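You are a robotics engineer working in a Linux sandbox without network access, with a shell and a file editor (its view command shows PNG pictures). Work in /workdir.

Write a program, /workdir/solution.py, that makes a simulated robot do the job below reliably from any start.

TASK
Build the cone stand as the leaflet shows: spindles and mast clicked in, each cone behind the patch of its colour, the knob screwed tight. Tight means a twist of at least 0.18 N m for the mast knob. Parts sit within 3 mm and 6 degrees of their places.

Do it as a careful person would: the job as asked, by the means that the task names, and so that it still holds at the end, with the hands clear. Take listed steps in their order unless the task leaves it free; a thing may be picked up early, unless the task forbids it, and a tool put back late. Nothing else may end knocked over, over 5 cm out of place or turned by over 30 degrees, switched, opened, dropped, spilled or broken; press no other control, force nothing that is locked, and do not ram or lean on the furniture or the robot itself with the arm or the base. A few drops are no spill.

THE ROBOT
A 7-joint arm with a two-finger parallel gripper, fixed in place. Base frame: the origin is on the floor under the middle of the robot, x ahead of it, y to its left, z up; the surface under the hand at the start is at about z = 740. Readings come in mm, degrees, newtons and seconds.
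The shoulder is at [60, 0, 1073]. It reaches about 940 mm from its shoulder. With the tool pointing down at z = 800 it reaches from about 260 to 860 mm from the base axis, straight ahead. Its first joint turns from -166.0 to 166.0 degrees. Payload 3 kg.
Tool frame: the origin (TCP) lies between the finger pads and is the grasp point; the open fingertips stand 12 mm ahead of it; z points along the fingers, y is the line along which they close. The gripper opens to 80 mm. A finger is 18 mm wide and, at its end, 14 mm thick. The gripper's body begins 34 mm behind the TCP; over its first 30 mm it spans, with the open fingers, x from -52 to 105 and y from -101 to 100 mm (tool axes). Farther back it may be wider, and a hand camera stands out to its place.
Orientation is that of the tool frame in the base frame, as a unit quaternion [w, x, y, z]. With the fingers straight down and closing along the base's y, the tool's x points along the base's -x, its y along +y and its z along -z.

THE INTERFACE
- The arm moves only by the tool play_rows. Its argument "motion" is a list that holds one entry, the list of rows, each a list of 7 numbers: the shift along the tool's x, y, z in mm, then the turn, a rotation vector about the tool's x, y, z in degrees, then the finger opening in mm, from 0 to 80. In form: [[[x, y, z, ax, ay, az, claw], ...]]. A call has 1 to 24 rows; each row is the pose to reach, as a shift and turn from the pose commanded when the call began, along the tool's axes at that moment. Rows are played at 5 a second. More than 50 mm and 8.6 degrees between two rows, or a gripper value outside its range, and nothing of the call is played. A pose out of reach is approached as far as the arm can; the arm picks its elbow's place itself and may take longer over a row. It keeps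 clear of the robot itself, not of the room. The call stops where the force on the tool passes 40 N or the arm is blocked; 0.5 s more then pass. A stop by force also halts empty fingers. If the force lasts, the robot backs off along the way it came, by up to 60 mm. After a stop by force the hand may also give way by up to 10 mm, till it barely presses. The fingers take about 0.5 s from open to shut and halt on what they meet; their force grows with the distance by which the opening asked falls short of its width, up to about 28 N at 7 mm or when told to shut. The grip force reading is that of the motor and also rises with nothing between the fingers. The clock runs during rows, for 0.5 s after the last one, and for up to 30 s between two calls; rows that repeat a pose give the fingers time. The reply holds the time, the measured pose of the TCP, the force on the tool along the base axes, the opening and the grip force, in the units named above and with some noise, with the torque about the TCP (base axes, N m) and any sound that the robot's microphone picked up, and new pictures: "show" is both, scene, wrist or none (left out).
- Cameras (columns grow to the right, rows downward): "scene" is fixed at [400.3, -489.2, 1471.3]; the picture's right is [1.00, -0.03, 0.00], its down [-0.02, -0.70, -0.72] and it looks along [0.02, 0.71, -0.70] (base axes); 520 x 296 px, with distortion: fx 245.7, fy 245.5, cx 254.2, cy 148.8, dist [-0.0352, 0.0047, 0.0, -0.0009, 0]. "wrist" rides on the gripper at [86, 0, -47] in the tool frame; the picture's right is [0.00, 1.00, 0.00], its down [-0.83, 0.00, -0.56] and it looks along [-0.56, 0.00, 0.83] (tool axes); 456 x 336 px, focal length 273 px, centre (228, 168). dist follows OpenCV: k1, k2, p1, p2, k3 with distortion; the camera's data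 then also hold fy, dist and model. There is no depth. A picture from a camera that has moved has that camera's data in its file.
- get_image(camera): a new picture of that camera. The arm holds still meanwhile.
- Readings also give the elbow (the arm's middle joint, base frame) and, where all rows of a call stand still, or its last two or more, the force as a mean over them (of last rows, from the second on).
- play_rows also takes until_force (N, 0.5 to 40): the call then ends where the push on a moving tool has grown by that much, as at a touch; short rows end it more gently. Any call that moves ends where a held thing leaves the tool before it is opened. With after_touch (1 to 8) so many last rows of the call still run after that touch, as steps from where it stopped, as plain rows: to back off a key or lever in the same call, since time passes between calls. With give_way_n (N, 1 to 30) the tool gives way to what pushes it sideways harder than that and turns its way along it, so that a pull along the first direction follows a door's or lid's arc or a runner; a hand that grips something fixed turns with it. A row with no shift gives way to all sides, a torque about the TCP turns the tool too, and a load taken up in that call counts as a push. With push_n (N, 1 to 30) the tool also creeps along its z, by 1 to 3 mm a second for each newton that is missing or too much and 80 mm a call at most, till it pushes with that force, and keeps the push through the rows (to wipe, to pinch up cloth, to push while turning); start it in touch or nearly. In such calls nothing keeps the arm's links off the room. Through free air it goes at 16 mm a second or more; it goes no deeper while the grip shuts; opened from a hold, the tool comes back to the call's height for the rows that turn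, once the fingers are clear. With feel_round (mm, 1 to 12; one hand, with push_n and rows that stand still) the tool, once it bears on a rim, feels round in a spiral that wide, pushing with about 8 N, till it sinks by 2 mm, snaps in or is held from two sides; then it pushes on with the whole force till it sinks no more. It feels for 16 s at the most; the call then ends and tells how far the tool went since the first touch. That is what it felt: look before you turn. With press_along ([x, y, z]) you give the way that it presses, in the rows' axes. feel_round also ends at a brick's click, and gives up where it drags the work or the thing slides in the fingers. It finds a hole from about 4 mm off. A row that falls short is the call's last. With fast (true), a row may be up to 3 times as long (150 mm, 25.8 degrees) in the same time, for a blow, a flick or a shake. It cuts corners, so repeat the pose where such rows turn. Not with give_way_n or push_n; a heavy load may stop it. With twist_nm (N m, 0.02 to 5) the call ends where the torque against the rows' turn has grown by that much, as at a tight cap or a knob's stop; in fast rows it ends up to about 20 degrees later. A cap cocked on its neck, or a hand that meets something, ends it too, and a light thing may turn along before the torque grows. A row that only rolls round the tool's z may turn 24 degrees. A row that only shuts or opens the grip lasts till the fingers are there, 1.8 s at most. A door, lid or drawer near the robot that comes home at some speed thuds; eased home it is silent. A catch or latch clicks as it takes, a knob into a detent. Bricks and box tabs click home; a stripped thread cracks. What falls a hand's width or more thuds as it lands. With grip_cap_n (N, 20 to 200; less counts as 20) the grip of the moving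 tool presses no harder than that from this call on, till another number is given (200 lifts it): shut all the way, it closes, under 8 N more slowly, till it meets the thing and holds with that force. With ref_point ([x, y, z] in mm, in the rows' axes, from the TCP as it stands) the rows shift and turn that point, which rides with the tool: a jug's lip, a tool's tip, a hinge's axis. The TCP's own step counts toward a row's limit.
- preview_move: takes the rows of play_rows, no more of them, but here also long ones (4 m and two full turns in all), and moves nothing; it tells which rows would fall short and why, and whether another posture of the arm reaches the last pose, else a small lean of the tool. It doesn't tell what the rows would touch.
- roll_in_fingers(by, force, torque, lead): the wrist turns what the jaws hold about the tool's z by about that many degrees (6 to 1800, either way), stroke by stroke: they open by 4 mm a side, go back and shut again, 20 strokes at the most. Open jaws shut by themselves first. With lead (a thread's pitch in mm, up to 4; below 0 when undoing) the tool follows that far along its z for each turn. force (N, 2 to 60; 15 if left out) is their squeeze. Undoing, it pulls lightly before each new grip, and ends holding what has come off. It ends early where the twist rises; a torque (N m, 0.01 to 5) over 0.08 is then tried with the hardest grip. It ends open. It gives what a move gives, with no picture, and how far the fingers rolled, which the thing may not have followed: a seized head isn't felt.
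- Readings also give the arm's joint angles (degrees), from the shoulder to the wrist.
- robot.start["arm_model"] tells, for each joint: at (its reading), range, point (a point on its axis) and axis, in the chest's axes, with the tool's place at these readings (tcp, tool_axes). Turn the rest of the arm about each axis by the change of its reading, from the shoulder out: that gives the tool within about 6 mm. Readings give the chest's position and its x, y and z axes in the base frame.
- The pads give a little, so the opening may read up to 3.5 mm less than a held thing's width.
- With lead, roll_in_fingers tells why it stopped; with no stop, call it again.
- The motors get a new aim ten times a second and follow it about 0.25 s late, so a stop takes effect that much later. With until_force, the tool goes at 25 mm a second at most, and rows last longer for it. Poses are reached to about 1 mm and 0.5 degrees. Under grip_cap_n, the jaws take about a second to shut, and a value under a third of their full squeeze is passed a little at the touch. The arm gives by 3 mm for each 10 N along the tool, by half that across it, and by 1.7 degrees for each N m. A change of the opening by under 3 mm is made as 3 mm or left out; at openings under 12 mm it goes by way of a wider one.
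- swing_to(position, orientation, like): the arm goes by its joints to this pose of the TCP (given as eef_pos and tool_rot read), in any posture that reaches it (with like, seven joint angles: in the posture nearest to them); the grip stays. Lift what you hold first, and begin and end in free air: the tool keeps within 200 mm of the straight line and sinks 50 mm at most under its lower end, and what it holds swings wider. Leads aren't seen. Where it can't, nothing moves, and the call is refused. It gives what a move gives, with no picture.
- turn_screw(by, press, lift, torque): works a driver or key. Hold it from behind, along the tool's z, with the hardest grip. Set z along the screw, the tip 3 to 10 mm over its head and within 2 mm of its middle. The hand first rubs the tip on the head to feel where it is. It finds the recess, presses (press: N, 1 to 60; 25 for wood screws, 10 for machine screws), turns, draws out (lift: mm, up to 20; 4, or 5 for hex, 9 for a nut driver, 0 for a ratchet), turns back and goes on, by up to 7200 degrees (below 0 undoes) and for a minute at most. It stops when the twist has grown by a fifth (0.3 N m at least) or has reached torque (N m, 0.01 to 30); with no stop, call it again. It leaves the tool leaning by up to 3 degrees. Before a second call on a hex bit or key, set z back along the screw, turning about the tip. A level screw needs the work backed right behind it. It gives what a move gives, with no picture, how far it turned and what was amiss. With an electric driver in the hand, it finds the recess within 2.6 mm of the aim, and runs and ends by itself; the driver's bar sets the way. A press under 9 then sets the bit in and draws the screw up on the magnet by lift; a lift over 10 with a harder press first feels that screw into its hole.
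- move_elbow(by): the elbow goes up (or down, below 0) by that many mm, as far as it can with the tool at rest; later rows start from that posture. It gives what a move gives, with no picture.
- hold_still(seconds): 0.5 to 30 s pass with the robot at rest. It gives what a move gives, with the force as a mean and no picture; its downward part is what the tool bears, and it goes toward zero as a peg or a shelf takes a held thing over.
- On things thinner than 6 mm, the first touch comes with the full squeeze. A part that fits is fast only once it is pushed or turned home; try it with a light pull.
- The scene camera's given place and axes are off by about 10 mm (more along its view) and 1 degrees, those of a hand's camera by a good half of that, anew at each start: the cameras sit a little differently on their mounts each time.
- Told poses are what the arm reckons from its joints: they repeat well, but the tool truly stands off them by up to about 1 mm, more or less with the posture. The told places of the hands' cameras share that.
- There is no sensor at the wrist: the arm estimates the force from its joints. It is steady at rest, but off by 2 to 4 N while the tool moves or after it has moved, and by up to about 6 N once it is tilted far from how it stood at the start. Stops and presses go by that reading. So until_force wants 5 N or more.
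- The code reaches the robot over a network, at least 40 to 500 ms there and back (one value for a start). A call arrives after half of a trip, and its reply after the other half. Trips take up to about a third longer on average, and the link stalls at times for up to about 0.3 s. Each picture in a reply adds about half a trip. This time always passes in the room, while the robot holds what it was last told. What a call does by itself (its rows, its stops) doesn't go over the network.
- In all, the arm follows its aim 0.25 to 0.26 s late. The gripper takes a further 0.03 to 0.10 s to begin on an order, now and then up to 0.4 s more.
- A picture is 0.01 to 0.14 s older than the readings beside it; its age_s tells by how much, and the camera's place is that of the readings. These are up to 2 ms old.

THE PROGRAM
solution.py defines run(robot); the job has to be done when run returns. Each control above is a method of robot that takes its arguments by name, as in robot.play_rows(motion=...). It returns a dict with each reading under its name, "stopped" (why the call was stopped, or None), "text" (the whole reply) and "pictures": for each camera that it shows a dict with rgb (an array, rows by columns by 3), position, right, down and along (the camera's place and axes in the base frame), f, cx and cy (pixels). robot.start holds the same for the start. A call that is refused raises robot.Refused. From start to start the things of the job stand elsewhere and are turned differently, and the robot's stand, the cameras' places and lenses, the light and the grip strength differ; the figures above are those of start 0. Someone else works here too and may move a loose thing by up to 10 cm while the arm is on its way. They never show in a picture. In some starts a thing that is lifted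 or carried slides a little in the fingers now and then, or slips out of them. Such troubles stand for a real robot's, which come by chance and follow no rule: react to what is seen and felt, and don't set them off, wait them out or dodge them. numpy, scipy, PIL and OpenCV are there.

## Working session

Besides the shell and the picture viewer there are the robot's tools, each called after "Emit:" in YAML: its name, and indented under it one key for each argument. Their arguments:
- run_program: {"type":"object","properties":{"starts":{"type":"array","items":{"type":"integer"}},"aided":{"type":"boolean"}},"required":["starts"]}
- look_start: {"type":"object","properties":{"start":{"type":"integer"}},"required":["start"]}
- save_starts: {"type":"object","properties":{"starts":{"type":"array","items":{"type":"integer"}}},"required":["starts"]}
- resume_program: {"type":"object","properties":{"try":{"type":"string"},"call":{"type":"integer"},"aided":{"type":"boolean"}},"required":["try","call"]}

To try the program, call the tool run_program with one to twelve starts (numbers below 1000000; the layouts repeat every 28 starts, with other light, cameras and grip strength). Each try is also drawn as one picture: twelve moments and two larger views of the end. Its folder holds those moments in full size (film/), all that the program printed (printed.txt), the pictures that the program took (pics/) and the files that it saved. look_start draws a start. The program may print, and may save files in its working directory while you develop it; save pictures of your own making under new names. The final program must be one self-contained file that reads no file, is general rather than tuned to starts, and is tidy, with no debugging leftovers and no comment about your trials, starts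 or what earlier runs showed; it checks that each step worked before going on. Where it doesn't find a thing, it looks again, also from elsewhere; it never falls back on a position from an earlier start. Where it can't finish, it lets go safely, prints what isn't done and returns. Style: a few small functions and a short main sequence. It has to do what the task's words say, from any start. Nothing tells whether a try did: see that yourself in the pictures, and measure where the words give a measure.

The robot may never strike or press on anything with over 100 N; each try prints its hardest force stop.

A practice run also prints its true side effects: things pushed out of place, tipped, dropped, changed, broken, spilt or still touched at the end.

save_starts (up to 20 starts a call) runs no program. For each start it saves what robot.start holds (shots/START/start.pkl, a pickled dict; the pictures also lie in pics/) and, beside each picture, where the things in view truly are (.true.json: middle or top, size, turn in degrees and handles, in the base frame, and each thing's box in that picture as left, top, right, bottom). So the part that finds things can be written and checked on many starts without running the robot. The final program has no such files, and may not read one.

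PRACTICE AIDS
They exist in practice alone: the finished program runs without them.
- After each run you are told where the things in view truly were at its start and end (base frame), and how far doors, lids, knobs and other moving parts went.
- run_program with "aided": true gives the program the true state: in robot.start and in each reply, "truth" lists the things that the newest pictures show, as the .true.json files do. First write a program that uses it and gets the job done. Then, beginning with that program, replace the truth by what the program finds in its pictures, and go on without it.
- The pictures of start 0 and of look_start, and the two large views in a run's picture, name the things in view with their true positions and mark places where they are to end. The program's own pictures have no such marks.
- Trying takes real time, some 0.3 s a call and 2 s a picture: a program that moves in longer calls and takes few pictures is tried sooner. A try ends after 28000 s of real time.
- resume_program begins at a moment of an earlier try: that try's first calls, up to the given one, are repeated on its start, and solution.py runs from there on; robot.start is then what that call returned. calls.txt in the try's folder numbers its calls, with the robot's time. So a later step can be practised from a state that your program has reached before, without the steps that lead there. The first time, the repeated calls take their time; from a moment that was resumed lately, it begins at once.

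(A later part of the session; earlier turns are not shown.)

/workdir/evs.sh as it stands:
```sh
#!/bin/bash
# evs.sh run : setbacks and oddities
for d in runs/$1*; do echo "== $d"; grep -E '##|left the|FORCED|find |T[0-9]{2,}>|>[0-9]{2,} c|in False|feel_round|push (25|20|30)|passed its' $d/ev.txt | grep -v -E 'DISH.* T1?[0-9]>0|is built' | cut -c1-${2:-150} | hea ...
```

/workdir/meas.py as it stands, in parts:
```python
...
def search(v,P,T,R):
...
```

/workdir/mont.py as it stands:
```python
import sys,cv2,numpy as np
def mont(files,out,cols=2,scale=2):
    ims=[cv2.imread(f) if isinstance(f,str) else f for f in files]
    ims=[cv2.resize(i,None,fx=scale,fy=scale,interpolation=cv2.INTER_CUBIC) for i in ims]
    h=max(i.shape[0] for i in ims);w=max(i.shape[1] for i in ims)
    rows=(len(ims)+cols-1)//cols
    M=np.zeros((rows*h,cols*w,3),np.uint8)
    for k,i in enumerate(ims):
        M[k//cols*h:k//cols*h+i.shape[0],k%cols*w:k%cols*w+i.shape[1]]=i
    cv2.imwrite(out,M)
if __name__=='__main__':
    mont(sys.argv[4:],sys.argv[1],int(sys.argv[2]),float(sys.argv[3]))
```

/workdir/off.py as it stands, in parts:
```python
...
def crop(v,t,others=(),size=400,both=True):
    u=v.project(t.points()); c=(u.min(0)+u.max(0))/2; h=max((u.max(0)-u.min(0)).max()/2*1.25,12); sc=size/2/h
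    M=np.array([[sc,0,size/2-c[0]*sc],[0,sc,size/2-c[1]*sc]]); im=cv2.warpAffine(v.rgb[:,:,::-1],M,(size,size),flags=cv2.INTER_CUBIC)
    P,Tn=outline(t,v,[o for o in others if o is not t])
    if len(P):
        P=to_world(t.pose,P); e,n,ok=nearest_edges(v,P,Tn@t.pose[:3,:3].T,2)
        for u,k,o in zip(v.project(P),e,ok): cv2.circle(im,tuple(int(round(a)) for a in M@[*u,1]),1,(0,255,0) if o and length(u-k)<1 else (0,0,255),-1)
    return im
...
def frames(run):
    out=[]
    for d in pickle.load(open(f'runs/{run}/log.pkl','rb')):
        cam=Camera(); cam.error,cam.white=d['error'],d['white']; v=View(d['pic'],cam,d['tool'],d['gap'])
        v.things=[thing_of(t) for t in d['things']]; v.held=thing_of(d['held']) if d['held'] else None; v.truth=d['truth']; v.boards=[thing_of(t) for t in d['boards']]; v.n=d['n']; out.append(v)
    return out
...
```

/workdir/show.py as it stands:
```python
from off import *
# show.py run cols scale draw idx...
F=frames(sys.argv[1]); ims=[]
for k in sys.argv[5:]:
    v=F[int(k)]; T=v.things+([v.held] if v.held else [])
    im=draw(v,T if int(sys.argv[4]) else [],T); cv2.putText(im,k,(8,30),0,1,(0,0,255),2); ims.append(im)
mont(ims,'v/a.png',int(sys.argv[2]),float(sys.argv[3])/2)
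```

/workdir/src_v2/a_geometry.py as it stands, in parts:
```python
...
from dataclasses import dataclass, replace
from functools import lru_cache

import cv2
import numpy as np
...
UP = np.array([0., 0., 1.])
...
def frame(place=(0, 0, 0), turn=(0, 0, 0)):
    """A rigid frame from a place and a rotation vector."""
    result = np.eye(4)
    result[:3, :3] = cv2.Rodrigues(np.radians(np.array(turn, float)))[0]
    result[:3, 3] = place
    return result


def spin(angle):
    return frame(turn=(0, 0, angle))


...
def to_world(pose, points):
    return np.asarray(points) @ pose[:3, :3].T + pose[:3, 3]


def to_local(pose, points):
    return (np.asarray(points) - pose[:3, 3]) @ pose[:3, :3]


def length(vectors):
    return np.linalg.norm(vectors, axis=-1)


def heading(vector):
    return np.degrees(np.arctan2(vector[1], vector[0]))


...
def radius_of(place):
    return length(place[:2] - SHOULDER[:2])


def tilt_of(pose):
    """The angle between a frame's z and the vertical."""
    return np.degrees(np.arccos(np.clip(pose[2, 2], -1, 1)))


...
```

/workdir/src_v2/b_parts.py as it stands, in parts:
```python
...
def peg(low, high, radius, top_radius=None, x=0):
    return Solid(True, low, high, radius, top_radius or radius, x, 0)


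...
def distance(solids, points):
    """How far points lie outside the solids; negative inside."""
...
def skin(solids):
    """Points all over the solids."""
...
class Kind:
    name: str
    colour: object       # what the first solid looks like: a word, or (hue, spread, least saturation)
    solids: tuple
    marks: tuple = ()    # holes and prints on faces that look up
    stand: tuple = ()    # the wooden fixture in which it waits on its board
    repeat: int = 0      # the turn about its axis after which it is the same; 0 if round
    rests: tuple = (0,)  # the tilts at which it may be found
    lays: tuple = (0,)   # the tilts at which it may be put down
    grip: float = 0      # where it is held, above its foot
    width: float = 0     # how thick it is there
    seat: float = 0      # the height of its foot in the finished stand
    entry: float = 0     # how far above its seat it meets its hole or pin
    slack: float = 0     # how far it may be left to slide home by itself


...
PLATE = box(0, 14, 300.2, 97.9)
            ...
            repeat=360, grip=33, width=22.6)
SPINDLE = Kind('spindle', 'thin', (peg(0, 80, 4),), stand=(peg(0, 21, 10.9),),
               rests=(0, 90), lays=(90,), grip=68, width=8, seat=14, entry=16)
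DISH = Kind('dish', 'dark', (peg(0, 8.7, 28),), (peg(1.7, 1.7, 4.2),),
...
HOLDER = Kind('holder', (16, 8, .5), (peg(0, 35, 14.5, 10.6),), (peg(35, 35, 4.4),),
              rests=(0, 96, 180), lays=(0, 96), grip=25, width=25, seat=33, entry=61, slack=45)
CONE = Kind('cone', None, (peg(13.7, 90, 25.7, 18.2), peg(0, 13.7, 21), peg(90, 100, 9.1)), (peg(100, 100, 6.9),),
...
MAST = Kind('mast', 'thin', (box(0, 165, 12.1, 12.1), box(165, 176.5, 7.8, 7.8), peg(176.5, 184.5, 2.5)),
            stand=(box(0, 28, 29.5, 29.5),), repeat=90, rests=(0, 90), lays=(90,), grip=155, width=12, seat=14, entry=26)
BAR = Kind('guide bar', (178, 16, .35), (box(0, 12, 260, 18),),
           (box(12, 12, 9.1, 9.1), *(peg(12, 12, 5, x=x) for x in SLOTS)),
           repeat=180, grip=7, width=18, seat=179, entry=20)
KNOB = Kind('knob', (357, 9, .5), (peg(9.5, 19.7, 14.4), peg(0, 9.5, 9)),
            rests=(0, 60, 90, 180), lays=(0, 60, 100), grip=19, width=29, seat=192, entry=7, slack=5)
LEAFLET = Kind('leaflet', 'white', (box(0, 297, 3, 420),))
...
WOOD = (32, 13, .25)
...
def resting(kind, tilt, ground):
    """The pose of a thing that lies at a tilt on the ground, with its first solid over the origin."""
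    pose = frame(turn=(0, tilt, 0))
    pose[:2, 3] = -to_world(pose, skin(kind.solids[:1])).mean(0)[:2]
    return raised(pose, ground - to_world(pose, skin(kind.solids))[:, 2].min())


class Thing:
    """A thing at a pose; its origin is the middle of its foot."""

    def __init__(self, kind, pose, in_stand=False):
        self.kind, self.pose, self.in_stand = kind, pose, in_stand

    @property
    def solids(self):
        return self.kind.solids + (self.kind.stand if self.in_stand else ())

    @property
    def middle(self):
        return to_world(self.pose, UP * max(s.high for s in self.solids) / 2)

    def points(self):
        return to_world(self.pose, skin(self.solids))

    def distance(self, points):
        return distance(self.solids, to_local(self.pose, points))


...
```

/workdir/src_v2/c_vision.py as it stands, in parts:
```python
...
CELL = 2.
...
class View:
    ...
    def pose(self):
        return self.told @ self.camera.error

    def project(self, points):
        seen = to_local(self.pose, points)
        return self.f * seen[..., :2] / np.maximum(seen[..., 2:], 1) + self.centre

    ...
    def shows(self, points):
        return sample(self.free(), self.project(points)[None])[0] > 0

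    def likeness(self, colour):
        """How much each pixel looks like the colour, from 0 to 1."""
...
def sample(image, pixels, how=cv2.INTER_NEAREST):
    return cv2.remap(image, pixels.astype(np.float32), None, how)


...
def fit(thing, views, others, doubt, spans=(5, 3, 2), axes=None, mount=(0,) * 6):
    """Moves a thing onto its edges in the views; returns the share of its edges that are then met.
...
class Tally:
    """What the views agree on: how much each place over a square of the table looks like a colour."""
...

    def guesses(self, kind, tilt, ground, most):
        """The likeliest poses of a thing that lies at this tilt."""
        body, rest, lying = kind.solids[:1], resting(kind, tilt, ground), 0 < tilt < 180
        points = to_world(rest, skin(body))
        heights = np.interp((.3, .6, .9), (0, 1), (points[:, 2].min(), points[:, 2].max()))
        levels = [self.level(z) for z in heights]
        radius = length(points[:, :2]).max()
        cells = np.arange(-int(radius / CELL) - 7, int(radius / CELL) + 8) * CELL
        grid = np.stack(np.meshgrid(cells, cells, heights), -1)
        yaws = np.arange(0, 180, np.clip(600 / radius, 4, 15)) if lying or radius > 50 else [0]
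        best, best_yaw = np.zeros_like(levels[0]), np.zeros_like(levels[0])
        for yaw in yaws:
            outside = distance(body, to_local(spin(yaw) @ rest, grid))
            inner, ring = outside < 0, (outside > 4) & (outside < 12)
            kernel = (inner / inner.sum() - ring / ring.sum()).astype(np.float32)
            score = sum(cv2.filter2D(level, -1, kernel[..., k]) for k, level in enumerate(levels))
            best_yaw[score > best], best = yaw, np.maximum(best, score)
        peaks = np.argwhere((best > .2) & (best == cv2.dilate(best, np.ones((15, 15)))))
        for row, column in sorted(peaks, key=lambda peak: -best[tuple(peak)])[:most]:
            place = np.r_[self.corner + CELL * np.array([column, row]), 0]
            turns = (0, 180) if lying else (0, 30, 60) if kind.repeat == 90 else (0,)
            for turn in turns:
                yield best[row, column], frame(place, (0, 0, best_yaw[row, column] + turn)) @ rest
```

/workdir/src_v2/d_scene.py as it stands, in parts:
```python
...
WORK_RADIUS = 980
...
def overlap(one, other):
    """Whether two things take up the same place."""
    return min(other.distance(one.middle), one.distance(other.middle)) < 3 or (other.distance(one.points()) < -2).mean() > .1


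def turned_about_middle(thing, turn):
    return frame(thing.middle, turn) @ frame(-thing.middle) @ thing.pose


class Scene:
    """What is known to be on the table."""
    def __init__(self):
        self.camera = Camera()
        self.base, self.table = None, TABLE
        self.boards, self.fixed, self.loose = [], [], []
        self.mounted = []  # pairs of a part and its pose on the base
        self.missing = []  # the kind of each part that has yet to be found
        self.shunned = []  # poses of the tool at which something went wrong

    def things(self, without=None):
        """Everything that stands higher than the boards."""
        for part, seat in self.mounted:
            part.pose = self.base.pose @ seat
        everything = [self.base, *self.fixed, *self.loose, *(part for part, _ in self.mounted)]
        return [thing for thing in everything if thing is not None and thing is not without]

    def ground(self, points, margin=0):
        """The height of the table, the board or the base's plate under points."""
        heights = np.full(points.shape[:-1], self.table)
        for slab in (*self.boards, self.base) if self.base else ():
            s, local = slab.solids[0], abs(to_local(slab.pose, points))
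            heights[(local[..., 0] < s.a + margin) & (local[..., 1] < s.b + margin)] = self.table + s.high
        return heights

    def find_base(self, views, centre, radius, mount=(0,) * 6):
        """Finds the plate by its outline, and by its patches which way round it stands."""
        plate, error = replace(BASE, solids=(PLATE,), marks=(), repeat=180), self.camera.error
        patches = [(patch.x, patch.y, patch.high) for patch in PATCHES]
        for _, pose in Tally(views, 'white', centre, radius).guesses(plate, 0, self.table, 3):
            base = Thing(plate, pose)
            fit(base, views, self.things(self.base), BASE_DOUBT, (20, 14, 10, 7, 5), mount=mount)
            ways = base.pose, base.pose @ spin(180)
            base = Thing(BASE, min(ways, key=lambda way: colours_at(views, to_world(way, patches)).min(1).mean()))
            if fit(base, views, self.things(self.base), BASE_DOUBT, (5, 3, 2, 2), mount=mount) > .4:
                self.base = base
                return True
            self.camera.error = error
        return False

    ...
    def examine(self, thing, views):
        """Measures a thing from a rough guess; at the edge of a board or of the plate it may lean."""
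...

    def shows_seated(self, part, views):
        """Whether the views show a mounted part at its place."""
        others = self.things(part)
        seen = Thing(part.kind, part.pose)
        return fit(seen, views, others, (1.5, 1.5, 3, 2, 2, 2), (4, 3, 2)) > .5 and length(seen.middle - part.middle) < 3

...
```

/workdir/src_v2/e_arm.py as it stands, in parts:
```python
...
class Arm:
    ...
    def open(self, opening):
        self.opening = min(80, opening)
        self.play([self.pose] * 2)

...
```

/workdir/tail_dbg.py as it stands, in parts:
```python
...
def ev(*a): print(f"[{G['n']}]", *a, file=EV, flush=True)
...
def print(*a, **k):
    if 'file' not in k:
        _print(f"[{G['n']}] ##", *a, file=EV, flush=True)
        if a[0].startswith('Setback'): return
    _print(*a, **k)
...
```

```bash
cd /workdir && grep -n -B8 -A10 '\[317\]' runs/017_start2/ev.txt | cut -c1-220; sed -n 310,320p runs/017_start2/calls.txt | cut -c1-200
```

```text
88-[290]   confirm holder #53 q0.82 [-0.1  0.4  0. ] [ 0. -0.  0.] true[-0.9 -0.1 -1.2] T0
89-[296]   gap 25.2
90-[299]   hand #54 q0.79/0.82 n27 [-0.3 -0.3  0.   0.1  1.3  0. ] gap 25.2 true[-0.9 -0.7 -0.3] T0
91-[299]   confirm base #54 q0.93 [-0.4  0.3  0. ] [0. 0. 0.] true[-0.4  0.  -0.5] T0
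92-[304]   in True [-0.1 -0.1 14.9] [-0.7, 0.5, -1.7]
93-[307]   shows_seated holder #55 q0.72 [-0.2 -0.1  0.1] [-0.8  0.2  0. ] true[-0.7 -0.1 -1.3] T0
94-[307] HOLDER t=646.1 at[381.4 520.9 766.1] T0>0 c1.5 lean0/0 r612/39>676/63 s532/590 d18 q3=-15.8
95-[311]   confirm holder #56 q0.82 [-0.1  0.1  0. ] [ 0. -0.  0.] true[-0.3 -0.  -1.2] T0
96:[317] ## Setback: the holder is not where it was.
97-[328]   confirm base #60 q0.73 [ 0.2 -0.2  0. ] [0.  0.  0.1] true[-0.7  0.2 -0.6] T0
98-[328]   find holder #60 ['[329.1 474.2 766.2] T0 true[-1.1 -0.2 -1.2] T0']  
99-[328] HOLDER t=685.8 at[329.1 474.2 766.2] T0>0 c1.5 lean0/0 r545/52>676/63 s466/590 d18 q3=6.2
100-[331]   confirm holder #61 q0.79 [-0.6  0.   0. ] [ 0. -0.  0.] true[-0.6 -0.2 -1.2] T0
101-[337]   gap 25.0
102-[338]     stopped in row 3: the held thing left the tool; the commande  [328.5, 473.3, 865.5] F [0.3, 0.9, -1.2] gap 0.0
103-[338] ## Setback: the holder is not where it was.
104-[349]   confirm base #65 q0.70 [-0.4  0.3 -0. ] [0. 0. 0.] true[-0.3 -0.1 -0.5] T0
105-[349]   find holder #65 ['[329.1 474.1 766.2] T0 true[-1.1 -0.1 -1.2] T0']  
106-[349] HOLDER t=731.4 at[329.1 474.1 766.2] T0>0 c1.5 lean0/0 r545/43>675/33 s466/590 d15 q3=10.7
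310 653.7 s play_rows
311 654.8 s play_rows
312 659.8 s play_rows
313 660.9 s play_rows
314 661.9 s play_rows
315 662.9 s play_rows
316 664.1 s play_rows
317 665.4 s play_rows
318 666.6 s play_rows
319 668.5 s play_rows
320 672.2 s play_rows
```

```bash
cd /workdir && ./evs.sh 017 170 30
```

```text
== runs/017_start1
[429]   push 8 {'feel_round': 3} [-2.  -0.4 -0.1] F after [1.4, 3.9, 5.3] clicked False
[429]   in False [-0.2  1.3 25.6] [1.4, 3.9, 5.3]
[442]   push 8 {'feel_round': 3} [  0.4   2.  -24.4] F after [0.6, 1.8, -2.2] clicked False
[446]   push 25 {} [ 0.3  0.  -0.1] F after [0.6, 0.0, 12.9] clicked False
[456]   push 20 {} [ 0.6  0.3 -1.3] F after [0.2, 1.9, 9.8] clicked True
== runs/017_start14
[173]   push 8 {'feel_round': 3} [  0.5   0.3 -49.1] F after [1.6, -0.1, -0.7] clicked False
[303] HOLDER t=640.6 at[624.1 419.5 753.8] T96>0 c10.8 lean16/80 r706/112>612/115 s650/514 d15 q3=-3.2
[441]   push 25 {} [-0.4 -0.2 -1.2] F after [-3.1, -1.5, 10.8] clicked True
[471]   find guide bar #79 ['[812.8  55.7 755.5] T0 true[-0.8  0.3 -1.5] T0']  
== runs/017_start16
[273] HOLDER t=553.2 at[387.  320.7 753.9] T96>0 c14.4 lean26/70 r457/-94>485/-70 s392/397 d45 q3=-18.5
[294] HOLDER t=601.2 at[443.3 384.8 753.8] T96>0 c14.9 lean26/70 r544/-83>430/71 s489/352 d45 q3=-72.0
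[425]   push 25 {} [ 0.2  0.6 -1.2] F after [-1.8, -1.4, 7.0] clicked True
== runs/017_start2
[238]   push 8 {'feel_round': 3} [ -0.5   2.3 -48.7] F after [0.8, 0.3, 0.5] clicked False
[274]     stopped in row 5: the held thing left the tool; the commande thud [512.5, 453.4, 879.9] F [-0.3, 1.2, -0.8] gap 0.0
[274] ## Setback: the holder is not where it was.
[287]   find holder #52 ['[485.5 467.3 766.2] T0 true[-0.5 -0.3 -1.2] T0']  
[317] ## Setback: the holder is not where it was.
[328]   find holder #60 ['[329.1 474.2 766.2] T0 true[-1.1 -0.2 -1.2] T0']  
[338]     stopped in row 3: the held thing left the tool; the commande  [328.5, 473.3, 865.5] F [0.3, 0.9, -1.2] gap 0.0
[338] ## Setback: the holder is not where it was.
[349]   find holder #65 ['[329.1 474.1 766.2] T0 true[-1.1 -0.1 -1.2] T0']  
[407]     stopped in row 1: the held thing left the tool; the commande thud [808.0, -25.5, 955.5] F [-0.8, 0.7, -0.3] gap 0.0
[407] ## Setback: the cone is not where it was.
[418]   find cone #76 ['[806.8 -31.8 798.9] T0 true[-0.8 -0.2 -0.9] T0']  
[533]   push 8 {'feel_round': 3} [ 1.6  2.2 -0.9] F after [-0.6, 1.1, 4.0] clicked False
[533]   in False [ 2.3  1.5 25.4] [-0.6, 1.1, 4.0]
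[546]   push 8 {'feel_round': 3} [-2.2  1.4 -0.6] F after [0.1, -1.8, 5.1] clicked False
[546]   in False [-1.2 -0.4 25.3] [0.1, -1.8, 5.1]
[571]   push 8 {'feel_round': 3} [-2.1 -1.8 -0.3] F after [-0.8, 1.8, 3.5] clicked False
[571]   in False [-1.2 -0.7 25.6] [-0.8, 1.8, 3.5]
[572] ## Setback: the mast does not go in.
[610]   push 25 {} [ 0.4 -1.1 -1.5] F after [-2.0, -1.8, 11.5] clicked True
== runs/017_start20
[210]   push 8 {'feel_round': 3} [  0.2   2.3 -47.3] F after [1.5, 0.1, 0.1] clicked False
[236]   push 8 {'feel_round': 3} [  1.2   1.8 -47.8] F after [-0.7, 0.4, 0.7] clicked False
[309] HOLDER t=667.4 at[416.6 358.3 752.3] T96>0 c10.6 lean16/80 r505/83>478/115 s430/402 d15 q3=-39.4
[331]   push 8 {'feel_round': 3} [  1.   -2.2 -61.4] F after [1.6, 8.4, 3.9] clicked False
[455]   push 8 {'feel_round': 3} [ 1.4  1.7 -0.2] F after [-0.7, 1.9, 4.0] clicked False
[455]   in False [-0.4  1.7 25.7] [-0.7, 1.9, 4.0]
[468]   push 8 {'feel_round': 3} [ 1.3  2.2 -0.7] F after [-0.6, -0.5, 4.2] clicked False
[468]   in False [ 0.8  2.5 25.8] [-0.6, -0.5, 4.2]
[491]   push 8 {'feel_round': 3} [-2.5  2.3 -0.4] F after [1.5, -0.5, 5.3] clicked False
[491]   in False [-1.1  1.4 25.3] [1.5, -0.5, 5.3]
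[492] ## Setback: the mast does not go in.
[530]   push 25 {} [ 0.1 -0.2 -1.1] F after [-2.3, 0.6, 10.8] clicked True
== runs/017_start7
[91]     stopped in row 4: the held thing left the tool; the commande  [670.7, 512.3, 861.5] F [-0.8, 0.1, 0.4] gap 0.0
[91] ## Setback: the spindle is not where it was.
[104]   find spindle #31 ['[625.4 292.8 752.4] T90 ']  
[125]   push 8 {'feel_round': 3} [  1.3  -0.1 -16.1] F after [-0.6, 2.0, 0.8] clicked True
[148]   push 8 {'feel_round': 3} [  0.3  -0.1 -14.9] F after [0.0, 0.6, 1.9] clicked False
[176] ## Setback: no spindle can be brought to its place.
[190]   find spindle #44 ['[689.1 525.1 744.4] T90 ']  
[190] SPINDLE t=405.4 at[689.1 525.1 744.4] T90>90 c18.2 lean15/15 r801/129>629/149 s694/514 d0 q3=25.9
[222] SPINDLE t=487.2 at[477.6 503.3 750.5] T90>0 c9.7 lean5/85 r630/-32>631/-93 s538/609 d0 q3=41.1
[250]   push 25 {} [  0.3   0.1 -21.5] F after [-1.2, -0.5, 8.3] clicked False
[259]   push 20 {} [ -0.3   0.3 -52.6] F after [-1.9, -0.3, 3.3] clicked False
[261]   push 30 {} [ 2.2  0.2 -0.3] F after [0.3, 0.9, 13.2] clicked False
[263]   push 30 {} [ 0.8  0.  -0.1] F after [0.7, 0.9, 14.5] clicked False
[266] ## Setback: the spindle is not where it was.
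[278]   find spindle #59 ['[709.5 112.2 744.5] T90 ']  
[278] ## Setback: no spindle can be brought to its place.
[290] ## Setback: no spindle can be brought to its place.
[304] ## Setback: no spindle can be brought to its place.
[316] ## Setback: no spindle can be brought to its place.
[330] ## Setback: no spindle can be brought to its place.
[344] ## Setback: no spindle can be brought to its place.
[357] ## Setback: no spindle can be brought to its place.
[357] ## Stopped: too many setbacks. Not done: spindle, dish, dish, dish, dish, holder, holder, holder, holder, cone, cone, cone, cone, mast, guide bar, knob
== runs/017_start8
[76]   push 8 {'feel_round': 3} [  0.   -0.1 -15.8] F after [0.5, -0.3, 1.1] clicked True
[437]   push 25 {} [ 0.1 -0.2 -1. ] F after [0.2, -2.6, 10.5] clicked True
== runs/017_start9
[441]     stopped in row 8: the held thing left the tool; the commande thud [781.4, 142.1, 973.7] F [-1.2, -0.1, -0.1] gap 0.0
[441] ## Setback: the guide bar is not where it was.
[454]   find guide bar #76 ['[792.  116.  754.9] T0 true[ 1.  -1.  -0.9] T0']  
```

```bash
cd /workdir && cat t19.py; python3 - <<'E'
import re,glob
for f in sorted(glob.glob('runs/01[457]*/ev.txt')):
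    last=''
    for l in open(f):
        if re.search(r'\] [A-Z]{3,}',l): last=l[:110].strip()
        m=re.search(r'hand .*?\[(.*?)\]',l[6:])
        if m:
            try: v=[float(x) for x in m.group(1).split()]
            except: continue
            if max(map(abs,v[:3]))>2.2 or max(map(abs,v[3:] or [0]))>3.5: print(f[5:-7],last[:70],'|',l.strip()[:140])
E
```

```text
from off import *
import collections
R=collections.defaultdict(list)
for run in sorted(glob.glob('runs/017*')):
    run=run[5:]; F=frames(run); L=raw(run)
    for k,(v,d) in enumerate(zip(F,L)):
        if not v.held or tilt_of(v.held.pose)>10: continue
        x=truth_near(v,v.held,8); b=v.things[0]; xb=truth_near(v,b)
        if not x or not xb: continue
        if k==23 and 'start1' in run: print(x)
        eb=xb['centre']-b.middle; prior=Thing(v.held.kind,v.tool@d['in_hand0'])
        yaw=spin(heading(v.tool[:3,1])-90)[:3,:3]
        R[v.held.kind.name].append(np.r_[(x['centre']-prior.middle-eb)@yaw,(x['centre']-v.held.middle-eb)@yaw])
for n,a in R.items():
    a=np.array(a); print(n,len(a),'prior mean',a.mean(0)[:3],'sd',a.std(0)[:3],' fit mean',a.mean(0)[3:],'sd',a.std(0)[3:])
015_start2 [275] HOLDER t=533.8 at[526.1 182.6 758.8] T0 c1.5 tilt0 r501/40>676/6 | [289]   measure_in_hand holder #52 q0.53 [ 2.6 -0.3 -0.9] [ 0.3  3.5 -0.1] true[-0.   2.2 -4.6] T0
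017_start14 [445] GUIDE BAR t=913.9 at[935.6 -34.7 755.6] T0>0 c13.6 lean10/10 r81 | [455]   hand #75 q0.56/0.84 n27 [ 1.5  0.   1.4  0.4 29.7 -0.6] gap 17.3 true[17.7  4.6 48.4] T0
017_start2 [506] MAST t=1042.2 at[892.5 124.9 841.1] T0>0 c5.2 lean25/25 r842/38> | [521]   hand #90 q0.76/0.85 n27 [ 2.4  0.  -1.3  0.  -5.2 -0. ] gap 12.0 true[-2.6 -1.9 -0.9] T0
017_start2 [506] MAST t=1042.2 at[892.5 124.9 841.1] T0>0 c5.2 lean25/25 r842/38> | [562]   hand #97 q0.76/0.83 n27 [ 4.6 -0.2 -0.7  0.1 -7.  -0.4] gap 12.0 true[-1.9 -1.8  0.3] T0
017_start2 [506] MAST t=1042.2 at[892.5 124.9 841.1] T0>0 c5.2 lean25/25 r842/38> | [576]   hand #99 q0.91/0.91 n1 [-1.3 -0.   1.2  0.   5.  -0. ] gap 12.0 true[0.9 1.  0.3] T7
017_start20 [309] HOLDER t=667.4 at[416.6 358.3 752.3] T96>0 c10.6 lean16/80 r505/ | [325]   hand #57 q0.57/0.81 n27 [-1.2 -0.4  3.   0.2 -1.  -0.4] gap 25.1 true[-2.9  2.   3. ] T3
017_start7 [190] SPINDLE t=405.4 at[689.1 525.1 744.4] T90>90 c18.2 lean15/15 r80 | [206]   hand #47 q0.64/0.76 n27 [-2.2 -0.3  7.6  0.3 -0.5 -0. ] gap 6.4
017_start7 [222] SPINDLE t=487.2 at[477.6 503.3 750.5] T90>0 c9.7 lean5/85 r630/- | [235]   hand #53 q0.00/0.88 n21 [ 1.1 -0.3  1.5  0.3 29.7  0.6] gap 6.4
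```

```bash
cd /workdir && cat > t20.py <<'E'
from off import *
F=frames('017_start7')
for k in (28,29,30,31,44,59):
    print(k,[x for x in F[k].truth if x['name']=='spindle' and x['tilt']>5])
print([x for x in F[28].truth if 'board' in x['name']])
F=frames('017_start16')
print([x for x in F[8].truth if x['name']=='cone holder'])
E
OMP_NUM_THREADS=1 python3 t20.py; python3 show.py 017_start7 2 1.0 0 28 29 30 31
```

```text
28 []
29 []
30 []
31 []
44 []
59 []
[]
[{'name': 'cone holder', 'centre': [392.0, 482.0, 765.0], 'size': [29.0, 28.0, 35.0], 'yaw': 62.0, 'tilt': 0, 'foot_top_z': [748.0, 783.0]}, {'name': 'cone holder', 'centre': [334.0, 515.0, 765.0], 'size': [29.0, 28.0, 35.0], 'yaw': -45.0, 'tilt': 0, 'foot_top_z': [748.0, 783.0]}, {'name': 'cone holder', 'centre': [444.0, 385.0, 752.0], 'size': [29.0, 28.0, 35.0], 'yaw': -129.0, 'tilt': 95, 'foot_top_z': [737.0, 768.0]}, {'name': 'cone holder', 'centre': [388.0, 321.0, 752.0], 'size': [29.0, 28.0, 35.0], 'yaw': -140.0, 'tilt': 95, 'foot_top_z': [737.0, 768.0]}]
```

View /workdir/v/a.png

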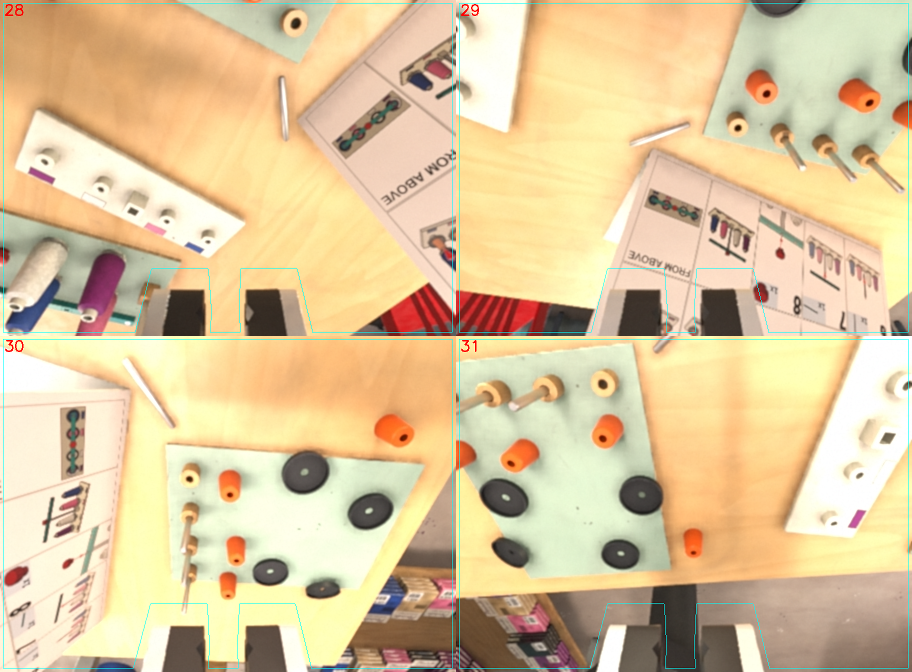

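```bash
cd /workdir && cat > t20.py <<'E'
from off import *
F=frames('017_start7')
for k in (28,29,30):
    print(k,[(x['name'],x['centre'],x['tilt']) for x in F[k].truth if x['name'] not in ('cone dish','cone holder','overlock cone')])
for k in (47,53): print(k,[(x['name'],x['centre'],x['tilt'],x['yaw']) for x in F[k].truth if 'spindle' in x['name']])
E
OMP_NUM_THREADS=1 python3 t20.py; ls runs/017_start7 runs/017_start7/film; tail -5 runs/017_start7/printed.txt
```

```text
28 [('cone stand base', [742.0, 305.0, 760.0], 0), ('thread guide bar', [937.0, 39.0, 754.0], 0), ('spindle', [481.0, 671.0, 788.0], 0), ('spindle', [521.0, 632.0, 788.0], 0)]
29 [('cone stand base', [742.0, 305.0, 760.0], 0), ('thread guide bar', [937.0, 39.0, 754.0], 0), ('spindle', [481.0, 671.0, 788.0], 0), ('spindle', [521.0, 632.0, 788.0], 0)]
30 [('cone stand base', [742.0, 305.0, 760.0], 0), ('thread guide bar', [937.0, 39.0, 754.0], 0), ('spindle', [481.0, 671.0, 788.0], 0), ('spindle', [521.0, 632.0, 788.0], 0)]
47 [('spindle', [783.0, 331.0, 794.0], 0, -72.0), ('spindle', [703.0, 279.0, 794.0], 0, -60.0)]
53 [('spindle', [783.0, 331.0, 794.0], 0, -72.0), ('spindle', [703.0, 279.0, 794.0], 0, -60.0)]
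runs/017_start7:
calls.txt
ev.txt
film
film.png
log.pkl
pics
printed.txt
solution.py

runs/017_start7/film:
00_0s.png
01_27s.png
02_68s.png
03_92s.png
04_146s.png
05_186s.png
06_262s.png
07_325s.png
08_450s.png
09_562s.png
10_731s.png
11_793s.png
Stopped: too many setbacks. Not done: spindle, dish, dish, dish, dish, holder, holder, holder, holder, cone, cone, cone, cone, mast, guide bar, knob
```

```bash
cd /workdir && cat >> off.py <<'E'
def scene_at(v):
    sc=Scene(); sc.camera=v.camera; sc.base=v.things[0]; sc.table=sc.base.pose[2,3]; sc.boards=v.boards; sc.fixed=v.things[1:]; return sc
def same_cam(V):
    for v in V: v.camera=V[-1].camera
    return V
E
cat > t21.py <<'E'
from off import *
F=frames('017_start7')
for idx in ((28,29,30,31),(41,42,43,44),(56,57,58,59)):
    V=same_cam([F[k] for k in idx]); sc=scene_at(V[-1]); c=V[0].tool[:3,3]; print(idx,c)
    t0=time.time()
    for vote,t in sc.guesses(SPINDLE,90,V,c,300,12):
        q=sc.examine(t,V); print(f'  v{vote:.2f} q{q:.2f}',t.middle,f'{tilt_of(t.pose):.0f} {heading(t.pose[:3,2]):.0f}')
    print(time.time()-t0)
E
OMP_NUM_THREADS=1 python3 t21.py; python3 show.py 017_start7 2 1.0 0 56 57 58 59
```

```text
(28, 29, 30, 31) [ 626.9  475.5 1010.2]
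  v0.77 q0.65 [625.42 292.83 752.5 ] 90 34
  v0.77 q0.64 [625.42 292.8  752.5 ] 90 -146
  v0.75 q0.54 [671.87 324.06 752.53] 90 34
  v0.75 q0.64 [677.04 327.82 752.93] 90 -146
  v0.60 q0.64 [794.04 402.68 749.53] 89 34
  v0.60 q0.57 [796.97 406.33 752.45] 90 -147
  v0.59 q0.68 [689.67 525.59 743.14] 88 172
  v0.59 q0.67 [689.65 525.61 743.06] 92 -8
  v0.49 q0.43 [860.64 271.98 752.51] 90 45
  v0.49 q0.45 [860.6  271.98 752.51] 90 -135
  v0.46 q0.16 [463.12 695.25 752.52] 90 133
  v0.45 q0.17 [573.95 533.63 744.52] 90 -136
1.0597693920135498
(41, 42, 43, 44) [ 703.4  278.7 1010.4]
  v0.69 q0.67 [689.22 525.06 744.47] 90 171
  v0.69 q0.66 [689.18 525.   744.47] 90 -9
  v0.63 q0.56 [711.17 113.89 744.49] 90 45
  v0.63 q0.62 [710.26 112.87 744.49] 90 -135
  v0.58 q0.34 [594.22 584.63 752.49] 91 90
  v0.58 q0.30 [594.32 584.   752.64] 89 -90
  v0.58 q0.49 [460.45 359.97 748.91] 89 44
  v0.58 q0.51 [460.36 360.57 748.49] 90 -135
  v0.57 q0.59 [594.85 499.96 744.51] 90 45
  v0.57 q0.55 [596.35 497.11 748.38] 90 -135
  v0.50 q0.59 [863.74 266.45 744.5 ] 90 45
  v0.50 q0.60 [863.8  266.53 744.5 ] 90 -135
  v0.50 q0.55 [550.42 450.9  747.57] 91 48
  v0.50 q0.40 [551.73 451.2  748.51] 89 -131
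  v0.49 q0.46 [507.62 410.35 744.49] 90 42
  v0.49 q0.47 [507.62 409.95 744.5 ] 90 -139
1.159672737121582
(56, 57, 58, 59) [ 644.2  240.4 1009.8]
  v0.58 q0.65 [709.43 112.2  744.53] 90 45
  v0.58 q0.65 [709.74 112.53 744.54] 90 -135
  v0.54 q0.47 [453.44 359.84 744.5 ] 90 44
  v0.54 q0.39 [459.03 358.02 752.5 ] 90 -138
  v0.52 q0.45 [590.59 490.76 749.33] 91 46
  v0.52 q0.44 [591.7  492.93 748.26] 89 -134
  v0.51 q0.45 [545.87 449.76 744.53] 90 49
  v0.51 q0.45 [546.19 450.03 744.53] 90 -131
  v0.48 q0.42 [359.61 331.   744.52] 90 135
  v0.48 q0.41 [358.63 331.98 744.51] 90 -45
  v0.48 q0.47 [612.09 230.97 750.24] 92 116
  v0.48 q0.47 [612.05 231.   750.23] 88 -64
  v0.47 q0.44 [864.13 266.79 744.53] 90 45
  v0.47 q0.38 [866.71 266.34 744.53] 90 -140
  v0.47 q0.45 [504.91 408.52 744.52] 90 42
  v0.47 q0.46 [505.21 408.51 744.54] 90 -138
1.2267210483551025
```

View /workdir/v/a.png

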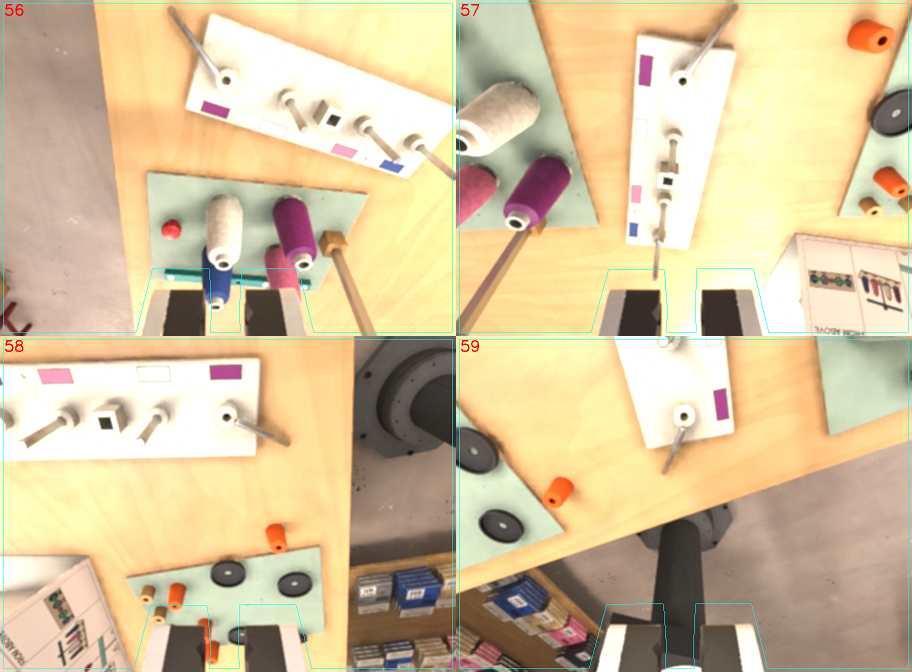

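```bash
cd /workdir && python3 - <<'E'
import re
def sub(f,a,b,n=1):
    s=open('src/'+f).read(); assert s.count(a)>=1,(f,a); open('src/'+f,'w').write(s.replace(a,b) if n==0 else s.replace(a,b,n))
# ---- parts
sub('b_parts.py',"""    lays: tuple = (0,)   # the tilts at which it may be put down
""","""    leans: tuple = ()    # more tilts, with one end up on something
    lays: tuple = (0,)   # the tilts at which it may be put down
""")
sub('b_parts.py',"""SPINDLE = Kind('spindle', 'thin', (peg(0, 80, 4),), stand=(peg(0, 21, 10.9),),
               rests=(0, 90), lays=(90,),""","""PROPPED = (42, 54, 66, 74, 82, 98, 106, 114, 126, 138)
SPINDLE = Kind('spindle', 'thin', (peg(0, 80, 4),), stand=(peg(0, 21, 10.9),),
               rests=(0, 90), leans=PROPPED, lays=(90,),""")
sub('b_parts.py',"""repeat=90, rests=(0, 90), lays=(90,), grip=155, width=12, seat=14, entry=26)""",
"""repeat=90,
            rests=(0, 90), leans=PROPPED, lays=(90,), grip=155, width=12, seat=14, entry=26)""")
sub('b_parts.py',"repeat=180, grip=7,","repeat=180, leans=(-36, -24, -14, -6, 6, 14, 24, 36), grip=7,")
sub('b_parts.py',"lays=(0, 96), grip=25","lays=(0, 96, 110), grip=25")
sub('b_parts.py',"lays=(0, 60, 100)","lays=(0, 15, 105)")
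sub('b_parts.py',"""class Thing:""",'''def end_for_end(kind, pose):
    return pose @ frame(kind.solids[0].high * UP, (0, 180, 0))


class Thing:''')
# ---- tally
s=open('src/c_vision.py').read(); i=s.index('    def guesses(self, kind, tilt, ground, most):')
s=s[:i]+'''    def guesses(self, body, lies, most):
        """The likeliest poses of a solid that lies in one of these ways, turned about the vertical, with their votes."""
        best, which, poses = np.zeros((self.size,) * 2), np.zeros((self.size,) * 2, int), []
        for lie in lies:
            points = to_world(lie, skin((body,)))
            radius, level = length(points[:, :2]).max(), abs(np.sin(2 * np.radians(tilt_of(lie)))) < .24
            shares = (.3, .6, .9) if level else np.arange(.1, 1, .16)
            heights = np.interp(shares, (0, 1), (points[:, 2].min(), points[:, 2].max()))
            levels = [self.level(z) for z in heights]
            cells = np.arange(-int(radius / CELL) - 7, int(radius / CELL) + 8) * CELL
            grid = np.stack(np.meshgrid(cells, cells, heights), -1)
            for yaw in np.arange(0, 180, np.clip(400 / radius, 4, 15)) if 0 < tilt_of(lie) < 180 or radius > 50 else [0]:
                outside = distance([body], to_local(spin(yaw) @ lie, grid))
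                inner, ring = outside < 0, (outside > 4) & (outside < 12)
                kernel = (inner / inner.sum() - ring / ring.sum()).astype(np.float32)
                score = sum(cv2.filter2D(level, -1, kernel[..., k]) for k, level in enumerate(levels))
                which[score > best], best = len(poses), np.maximum(best, score)
                poses.append(spin(yaw) @ lie)
        peaks = np.argwhere((best > .2) & (best == cv2.dilate(best, np.ones((15, 15)))))
        for row, column in sorted(peaks, key=lambda peak: -best[tuple(peak)])[:most]:
            yield best[row, column], frame((*self.corner + CELL * np.array([column, row]), 0)) @ poses[which[row, column]]
'''
open('src/c_vision.py','w').write(s)
# ---- scene
sub('d_scene.py',"Tally(views, 'white', centre, radius).guesses(plate, 0, self.table, 3)","Tally(views, 'white', centre, radius).guesses(PLATE, [frame(self.table * UP)], 3)")
s=open('src/d_scene.py').read(); i=s.index('    def guesses(self, kind'); j=s.index('    def shows_seated')
s=s[:i]+'''    def standing_guesses(self, kind, views, centre, radius):
        """Where a part may wait upright in a wooden stand, which is easier to make out than the part."""
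        for stand in self.fixed:
            if stand.kind.solids == kind.stand:
                yield .5, Thing(kind, stand.pose)
        for vote, pose in Tally(views, WOOD, centre, radius).guesses(kind.stand[0], [frame((self.table + 7) * UP)], 34):
            for turn in (0, 30, 60) if kind.repeat else (0,):
                thing = Thing(kind, pose @ spin(turn), in_stand=True)
                if self.ground(thing.middle) > self.table and self.has_room(thing):
                    yield vote, thing

    def guesses(self, kind, tilts, views, centre, radius):
        """Where a loose part may lie at one of the tilts, with the votes for it."""
        grounds = (0, 7, 14) if kind.colour == 'thin' else (7,)
        lies = [resting(kind, tilt, self.table + ground) for tilt in tilts for ground in grounds]
        for vote, pose in Tally(views, kind.colour, centre, radius).guesses(kind.solids[0], lies, 40):
            thing = Thing(kind, pose)
            if radius_of(thing.middle) < WORK_RADIUS and self.has_room(thing) and not self.is_edge(thing):
                yield vote, thing
                if kind is MAST:
                    yield vote, Thing(kind, end_for_end(kind, pose))
                elif kind.colour != 'thin' and 45 < tilts[0] < 180:
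                    yield vote, Thing(kind, turned_about_middle(thing, 180 * UP))

    def has_room(self, thing):
        return not any(overlap(thing, other) for other in self.things() if thing.in_stand or other.kind.solids != thing.kind.stand)

    def is_edge(self, thing):
        """Whether what looks like a lying rod is rather the edge of a board or of the plate."""
        line = to_world(thing.pose, np.linspace(0, thing.kind.solids[0].high, 9)[:, None] * UP)
        return thing.kind.colour == 'thin' and tilt_of(thing.pose) > 20 and np.mean(self.ground(line, 6) != self.ground(line, -6)) > .7

    def find(self, kind, views, centre, radius, least):
        """Takes up the missing parts of a kind that the views show."""
        tried, count = [], self.missing.count(kind)
        for tilts in [*([tilt] for tilt in kind.rests), kind.leans]:
            if tilts and sum(entry[0] > .65 for entry in tried) < count:
                guesses = (self.standing_guesses(kind, views, centre, radius) if kind.stand and tilts == [0]
                           else islice(self.guesses(kind, tilts, views, centre, radius), 2 * count + 8))
                for vote, thing in guesses:
                    quality = self.examine(thing, views) - .1 * sum(overlap(thing, other) for other in self.refuted)
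                    if not self.is_edge(thing):
                        tried.append((quality, vote, thing))
        for quality, _, thing in sorted(tried, key=lambda entry: -entry[0] - entry[1] / 2):
            if kind in self.missing and quality > least and self.has_room(thing):
                self.missing.remove(kind)
                self.loose.append(thing)

    def find_missing(self, views, centre, radius, least=.5):
        for kind in dict.fromkeys(self.missing):
            self.find(kind, views, centre, radius, least)

'''+s[j:]
open('src/d_scene.py','w').write(s)
sub('d_scene.py',"""        self.shunned = []  # poses""","""        self.refuted = []  # parts that seemed to be there, but that the fingers did not get
        self.shunned = []  # poses""")
sub('a_geometry.py',"from functools import lru_cache\n","from functools import lru_cache\nfrom itertools import islice\n")
sub('d_scene.py',"""        others = self.things(part)
        seen = Thing(part.kind, part.pose)
        return fit(""","""        others, seen = self.things(part), Thing(part.kind, part.pose)
        views = [view for view in views if view.shows(part.points()).mean() > .4]
        return bool(views) and fit(""")
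E
cat > t21.py <<'E'
from off import *
F=frames('017_start7')
for idx in ((28,29,30,31),(41,42,43,44),(56,57,58,59)):
    V=same_cam([F[k] for k in idx]); sc=scene_at(V[-1]); c=V[0].tool[:3,3]; print(idx,c)
    for tilts in ([90],PROPPED):
        t0=time.time()
        for vote,t in islice(sc.guesses(SPINDLE,tilts,V,c,300),5):
            q=sc.examine(t,V); print(f'  v{vote:.2f} q{q:.2f}',t.middle,f'{tilt_of(t.pose):.0f} {heading(t.pose[:3,2]):.0f}',sc.is_edge(t))
        print(time.time()-t0)
E
OMP_NUM_THREADS=1 python3 t21.py
```

```text
(28, 29, 30, 31) [ 626.9  475.5 1010.2]
  v0.65 q0.68 [689.67 525.63 742.93] 88 172 False
  v0.49 q0.27 [379.61 397.04 744.5 ] 90 153 False
  v0.48 q0.18 [575.66 529.74 744.53] 90 45 False
  v0.48 q0.19 [489.39 424.71 743.65] 90 100 False
  v0.46 q0.53 [611.27 728.8  773.44] 88 115 False
1.7101614475250244
  v0.73 q0.64 [630.67 296.47 752.66] 97 29 False
  v0.72 q0.54 [657.93 315.27 753.36] 97 30 False
  v0.67 q0.42 [448.74 417.33 773.19] 41 17 False
  v0.64 q0.41 [383.75 576.87 765.31] 127 138 False
  v0.64 q0.37 [825.16 423.14 771.16] 137 -9 False
23.142768383026123
(41, 42, 43, 44) [ 703.4  278.7 1010.4]
  v0.69 q0.60 [689.27 525.87 744.44] 90 173 False
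  v0.58 q0.34 [594.22 584.63 752.49] 91 90 False
  v0.57 q0.29 [511.56 469.16 744.48] 90 164 False
  v0.56 q0.47 [456.31 361.81 744.49] 90 45 True
  v0.40 q0.36 [582.99 533.87 758.47] 90 61 False
1.688530683517456
  v0.72 q0.72 [672.3  504.89 766.66] 125 126 False
  v0.67 q0.42 [499.05 450.96 765.72] 126 120 False
  v0.61 q0.51 [599.97 530.1  765.89] 128 106 False
  v0.60 q0.46 [887.28 142.92 771.21] 43 153 False
  v0.60 q0.55 [707.27 109.82 744.47] 90 46 True
23.380494832992554
(56, 57, 58, 59) [ 644.2  240.4 1009.8]
  v0.61 q0.67 [705.48 108.27 744.52] 90 45 True
  v0.56 q0.46 [605.72 511.03 744.52] 90 45 True
  v0.55 q0.37 [447.31 363.62 739.82] 90 46 True
  v0.48 q0.53 [545.03 454.07 741.13] 90 51 True
  v0.47 q0.03 [389.47 438.92 744.52] 90 156 False
1.7385408878326416
  v0.66 q0.50 [396.83 417.21 765.52] 126 132 False
  v0.65 q0.41 [493.95 442.12 765.12] 126 119 False
  v0.65 q0.44 [516.49 460.06 769.39] 137 95 False
  v0.63 q0.39 [869.77 339.97 755.84] 114 23 False
  v0.60 q0.46 [807.08 199.91 774.45] 140 8 False
23.979990005493164
```

```bash
cd /workdir && cat > ed.py <<'E'
def sub(f,a,b,n=1):
    s=open('src/'+f).read(); assert s.count(a)>=1,(f,a); open('src/'+f,'w').write(s.replace(a,b) if n==0 else s.replace(a,b,n))
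def block(f,start,end,new):
    s=open('src/'+f).read(); i=s.index(start); j=s.index(end,i+len(start)) if end else len(s); open('src/'+f,'w').write(s[:i]+new+s[j:])
E
python3 - <<'E'
from ed import *
block('d_scene.py','    def is_edge(self','    def find(self','''    def may_lie(self, thing, margin):
        """Whether a long thing is borne on both sides of its middle, and is not just the edge of a board or the plate."""
        if not thing.kind.leans or thing.kind.stand and tilt_of(thing.pose) < 10:
            return True
        points = thing.points()
        gaps = np.min([points[:, 2] - self.ground(points), *(other.distance(points) for other in self.things(thing))], axis=0)
        along = to_local(thing.pose, points)[:, 2 if thing.kind.stand else 0]
        borne = max(gaps[along < along.mean()].min(), gaps[along > along.mean()].min()) < margin
        return borne and not (thing.kind.stand and np.mean(self.ground(points, 6) != self.ground(points, -6)) > .6)

''')
sub('d_scene.py',"not self.is_edge(thing):\n                yield","self.may_lie(thing, 9):\n                yield")
sub('d_scene.py',"if not self.is_edge(thing):","if self.may_lie(thing, 3):")
sub('d_scene.py',"grounds = (0, 7, 14) if kind.colour == 'thin' else (7,)","grounds = (7,) if not kind.stand else (0, 7, 14) if len(tilts) == 1 else (2, 12)")
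sub('d_scene.py',"guesses(kind.solids[0], lies, 40)","guesses(kind.solids[0], lies, 80)")
E
sed -i 's/sc.is_edge(t)/sc.may_lie(t,3)/' t21.py; OMP_NUM_THREADS=1 python3 t21.py
```

```text
(28, 29, 30, 31) [ 626.9  475.5 1010.2]
  v0.65 q0.68 [689.67 525.63 742.93] 88 172 True
  v0.49 q0.27 [379.61 397.04 744.5 ] 90 153 True
  v0.48 q0.18 [575.66 529.74 744.53] 90 45 True
  v0.48 q0.19 [489.39 424.71 743.65] 90 100 True
  v0.45 q0.43 [860.64 271.99 752.51] 90 45 False
1.7647111415863037
  v0.73 q0.69 [625.26 292.73 752.5 ] 90 34 True
  v0.60 q0.23 [398.93 555.35 759.12] 111 159 True
  v0.58 q0.47 [796.57 403.8  749.05] 83 37 False
  v0.55 q0.32 [422.87 392.21 762.65] 65 8 True
  v0.54 q0.69 [689.66 525.62 743.02] 87 172 True
15.69754147529602
(41, 42, 43, 44) [ 703.4  278.7 1010.4]
  v0.69 q0.60 [689.27 525.87 744.44] 90 173 True
  v0.58 q0.34 [594.22 584.63 752.49] 91 90 True
  v0.57 q0.29 [511.56 469.16 744.48] 90 164 True
  v0.56 q0.47 [456.31 361.81 744.49] 90 45 True
  v0.40 q0.36 [582.99 533.87 758.47] 90 61 True
1.7330970764160156
  v0.58 q0.48 [706.95 110.83 747.03] 83 48 True
  v0.57 q0.51 [487.14 349.52 773.59] 128 169 True
  v0.56 q0.42 [926.41 231.82 764.01] 127 -1 False
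  v0.55 q0.27 [407.7  390.09 757.47] 99 170 True
  v0.54 q0.34 [427.57 386.72 760.38] 113 171 False
15.542957782745361
(56, 57, 58, 59) [ 644.2  240.4 1009.8]
  v0.61 q0.67 [705.48 108.27 744.52] 90 45 True
  v0.55 q0.37 [447.31 363.62 739.82] 90 46 False
  v0.47 q0.03 [389.47 438.92 744.52] 90 156 True
  v0.47 q0.41 [359.33 331.28 744.52] 90 135 True
  v0.44 q0.61 [760.61 163.5  744.54] 90 45 True
1.6959776878356934
  v0.62 q0.39 [868.98 340.13 756.61] 114 24 True
  v0.53 q0.62 [704.34 107.85 745.45] 83 49 True
  v0.47 q0.27 [927.9  232.09 771.31] 115 -7 False
  v0.46 q0.38 [590.68 492.66 747.75] 83 39 False
  v0.45 q0.52 [455.92 358.67 746.91] 96 51 True
15.303915977478027
```

```bash
cd /workdir && cat >> off.py <<'E'
def triang(V,U):
    A=np.zeros((3,3));b=np.zeros(3)
    for v,u in zip(V,U):
        d=v.pose[:3,:3]@np.r_[(np.array(u)-v.centre)/v.f,1]; d/=length(d); M=np.eye(3)-np.outer(d,d); A+=M; b+=M@v.pose[:3,3]
    return np.linalg.solve(A,b)
E
cat > t22.py <<'E'
from off import *
F=frames('017_start7'); V=same_cam(F[56:60]); sc=scene_at(V[-1])
a=triang(V,[(173,8),(279,8),(289,107),(210,136)]); b=triang(V,[(222,76),(232,72),(235,80),(226,90)]); print(a,b,length(a-b),to_local(sc.base.pose,[a,b]))
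d=(a-b)/length(a-b); t=Thing(SPINDLE,frame(a-80*d,(0,0,heading(d)))@frame(turn=(0,np.degrees(np.arccos(d[2])),0))); print(tilt_of(t.pose),sc.examine(t,V),t.middle,tilt_of(t.pose),sc.may_lie(t,3))
for v in V: print(sample(v.likeness('thin'),v.project(np.linspace(a,b,9))[None])[0])
mont([crop(v,t,sc.things()) for v in V],'v/a.png',4,.6)
E
OMP_NUM_THREADS=1 python3 t22.py
```

```text
[564.59 234.46 744.17] [635.84 237.58 768.25] 75.27982924553436 [[-187.76   39.28    3.65]
 [-126.53    2.69   27.73]]
108.65233743374047 0.6712328767123288 [601.68 235.81 759.61] 111.49638956725865 True
[1.   1.   1.   0.38 0.26 0.   0.38 0.41 0.16]
[1.   1.   1.   0.43 0.04 0.   0.32 0.   0.  ]
[1.   1.   0.4  1.   1.   0.96 0.97 0.94 0.  ]
[1.   1.   1.   0.58 0.24 0.2  0.   0.   0.  ]
```

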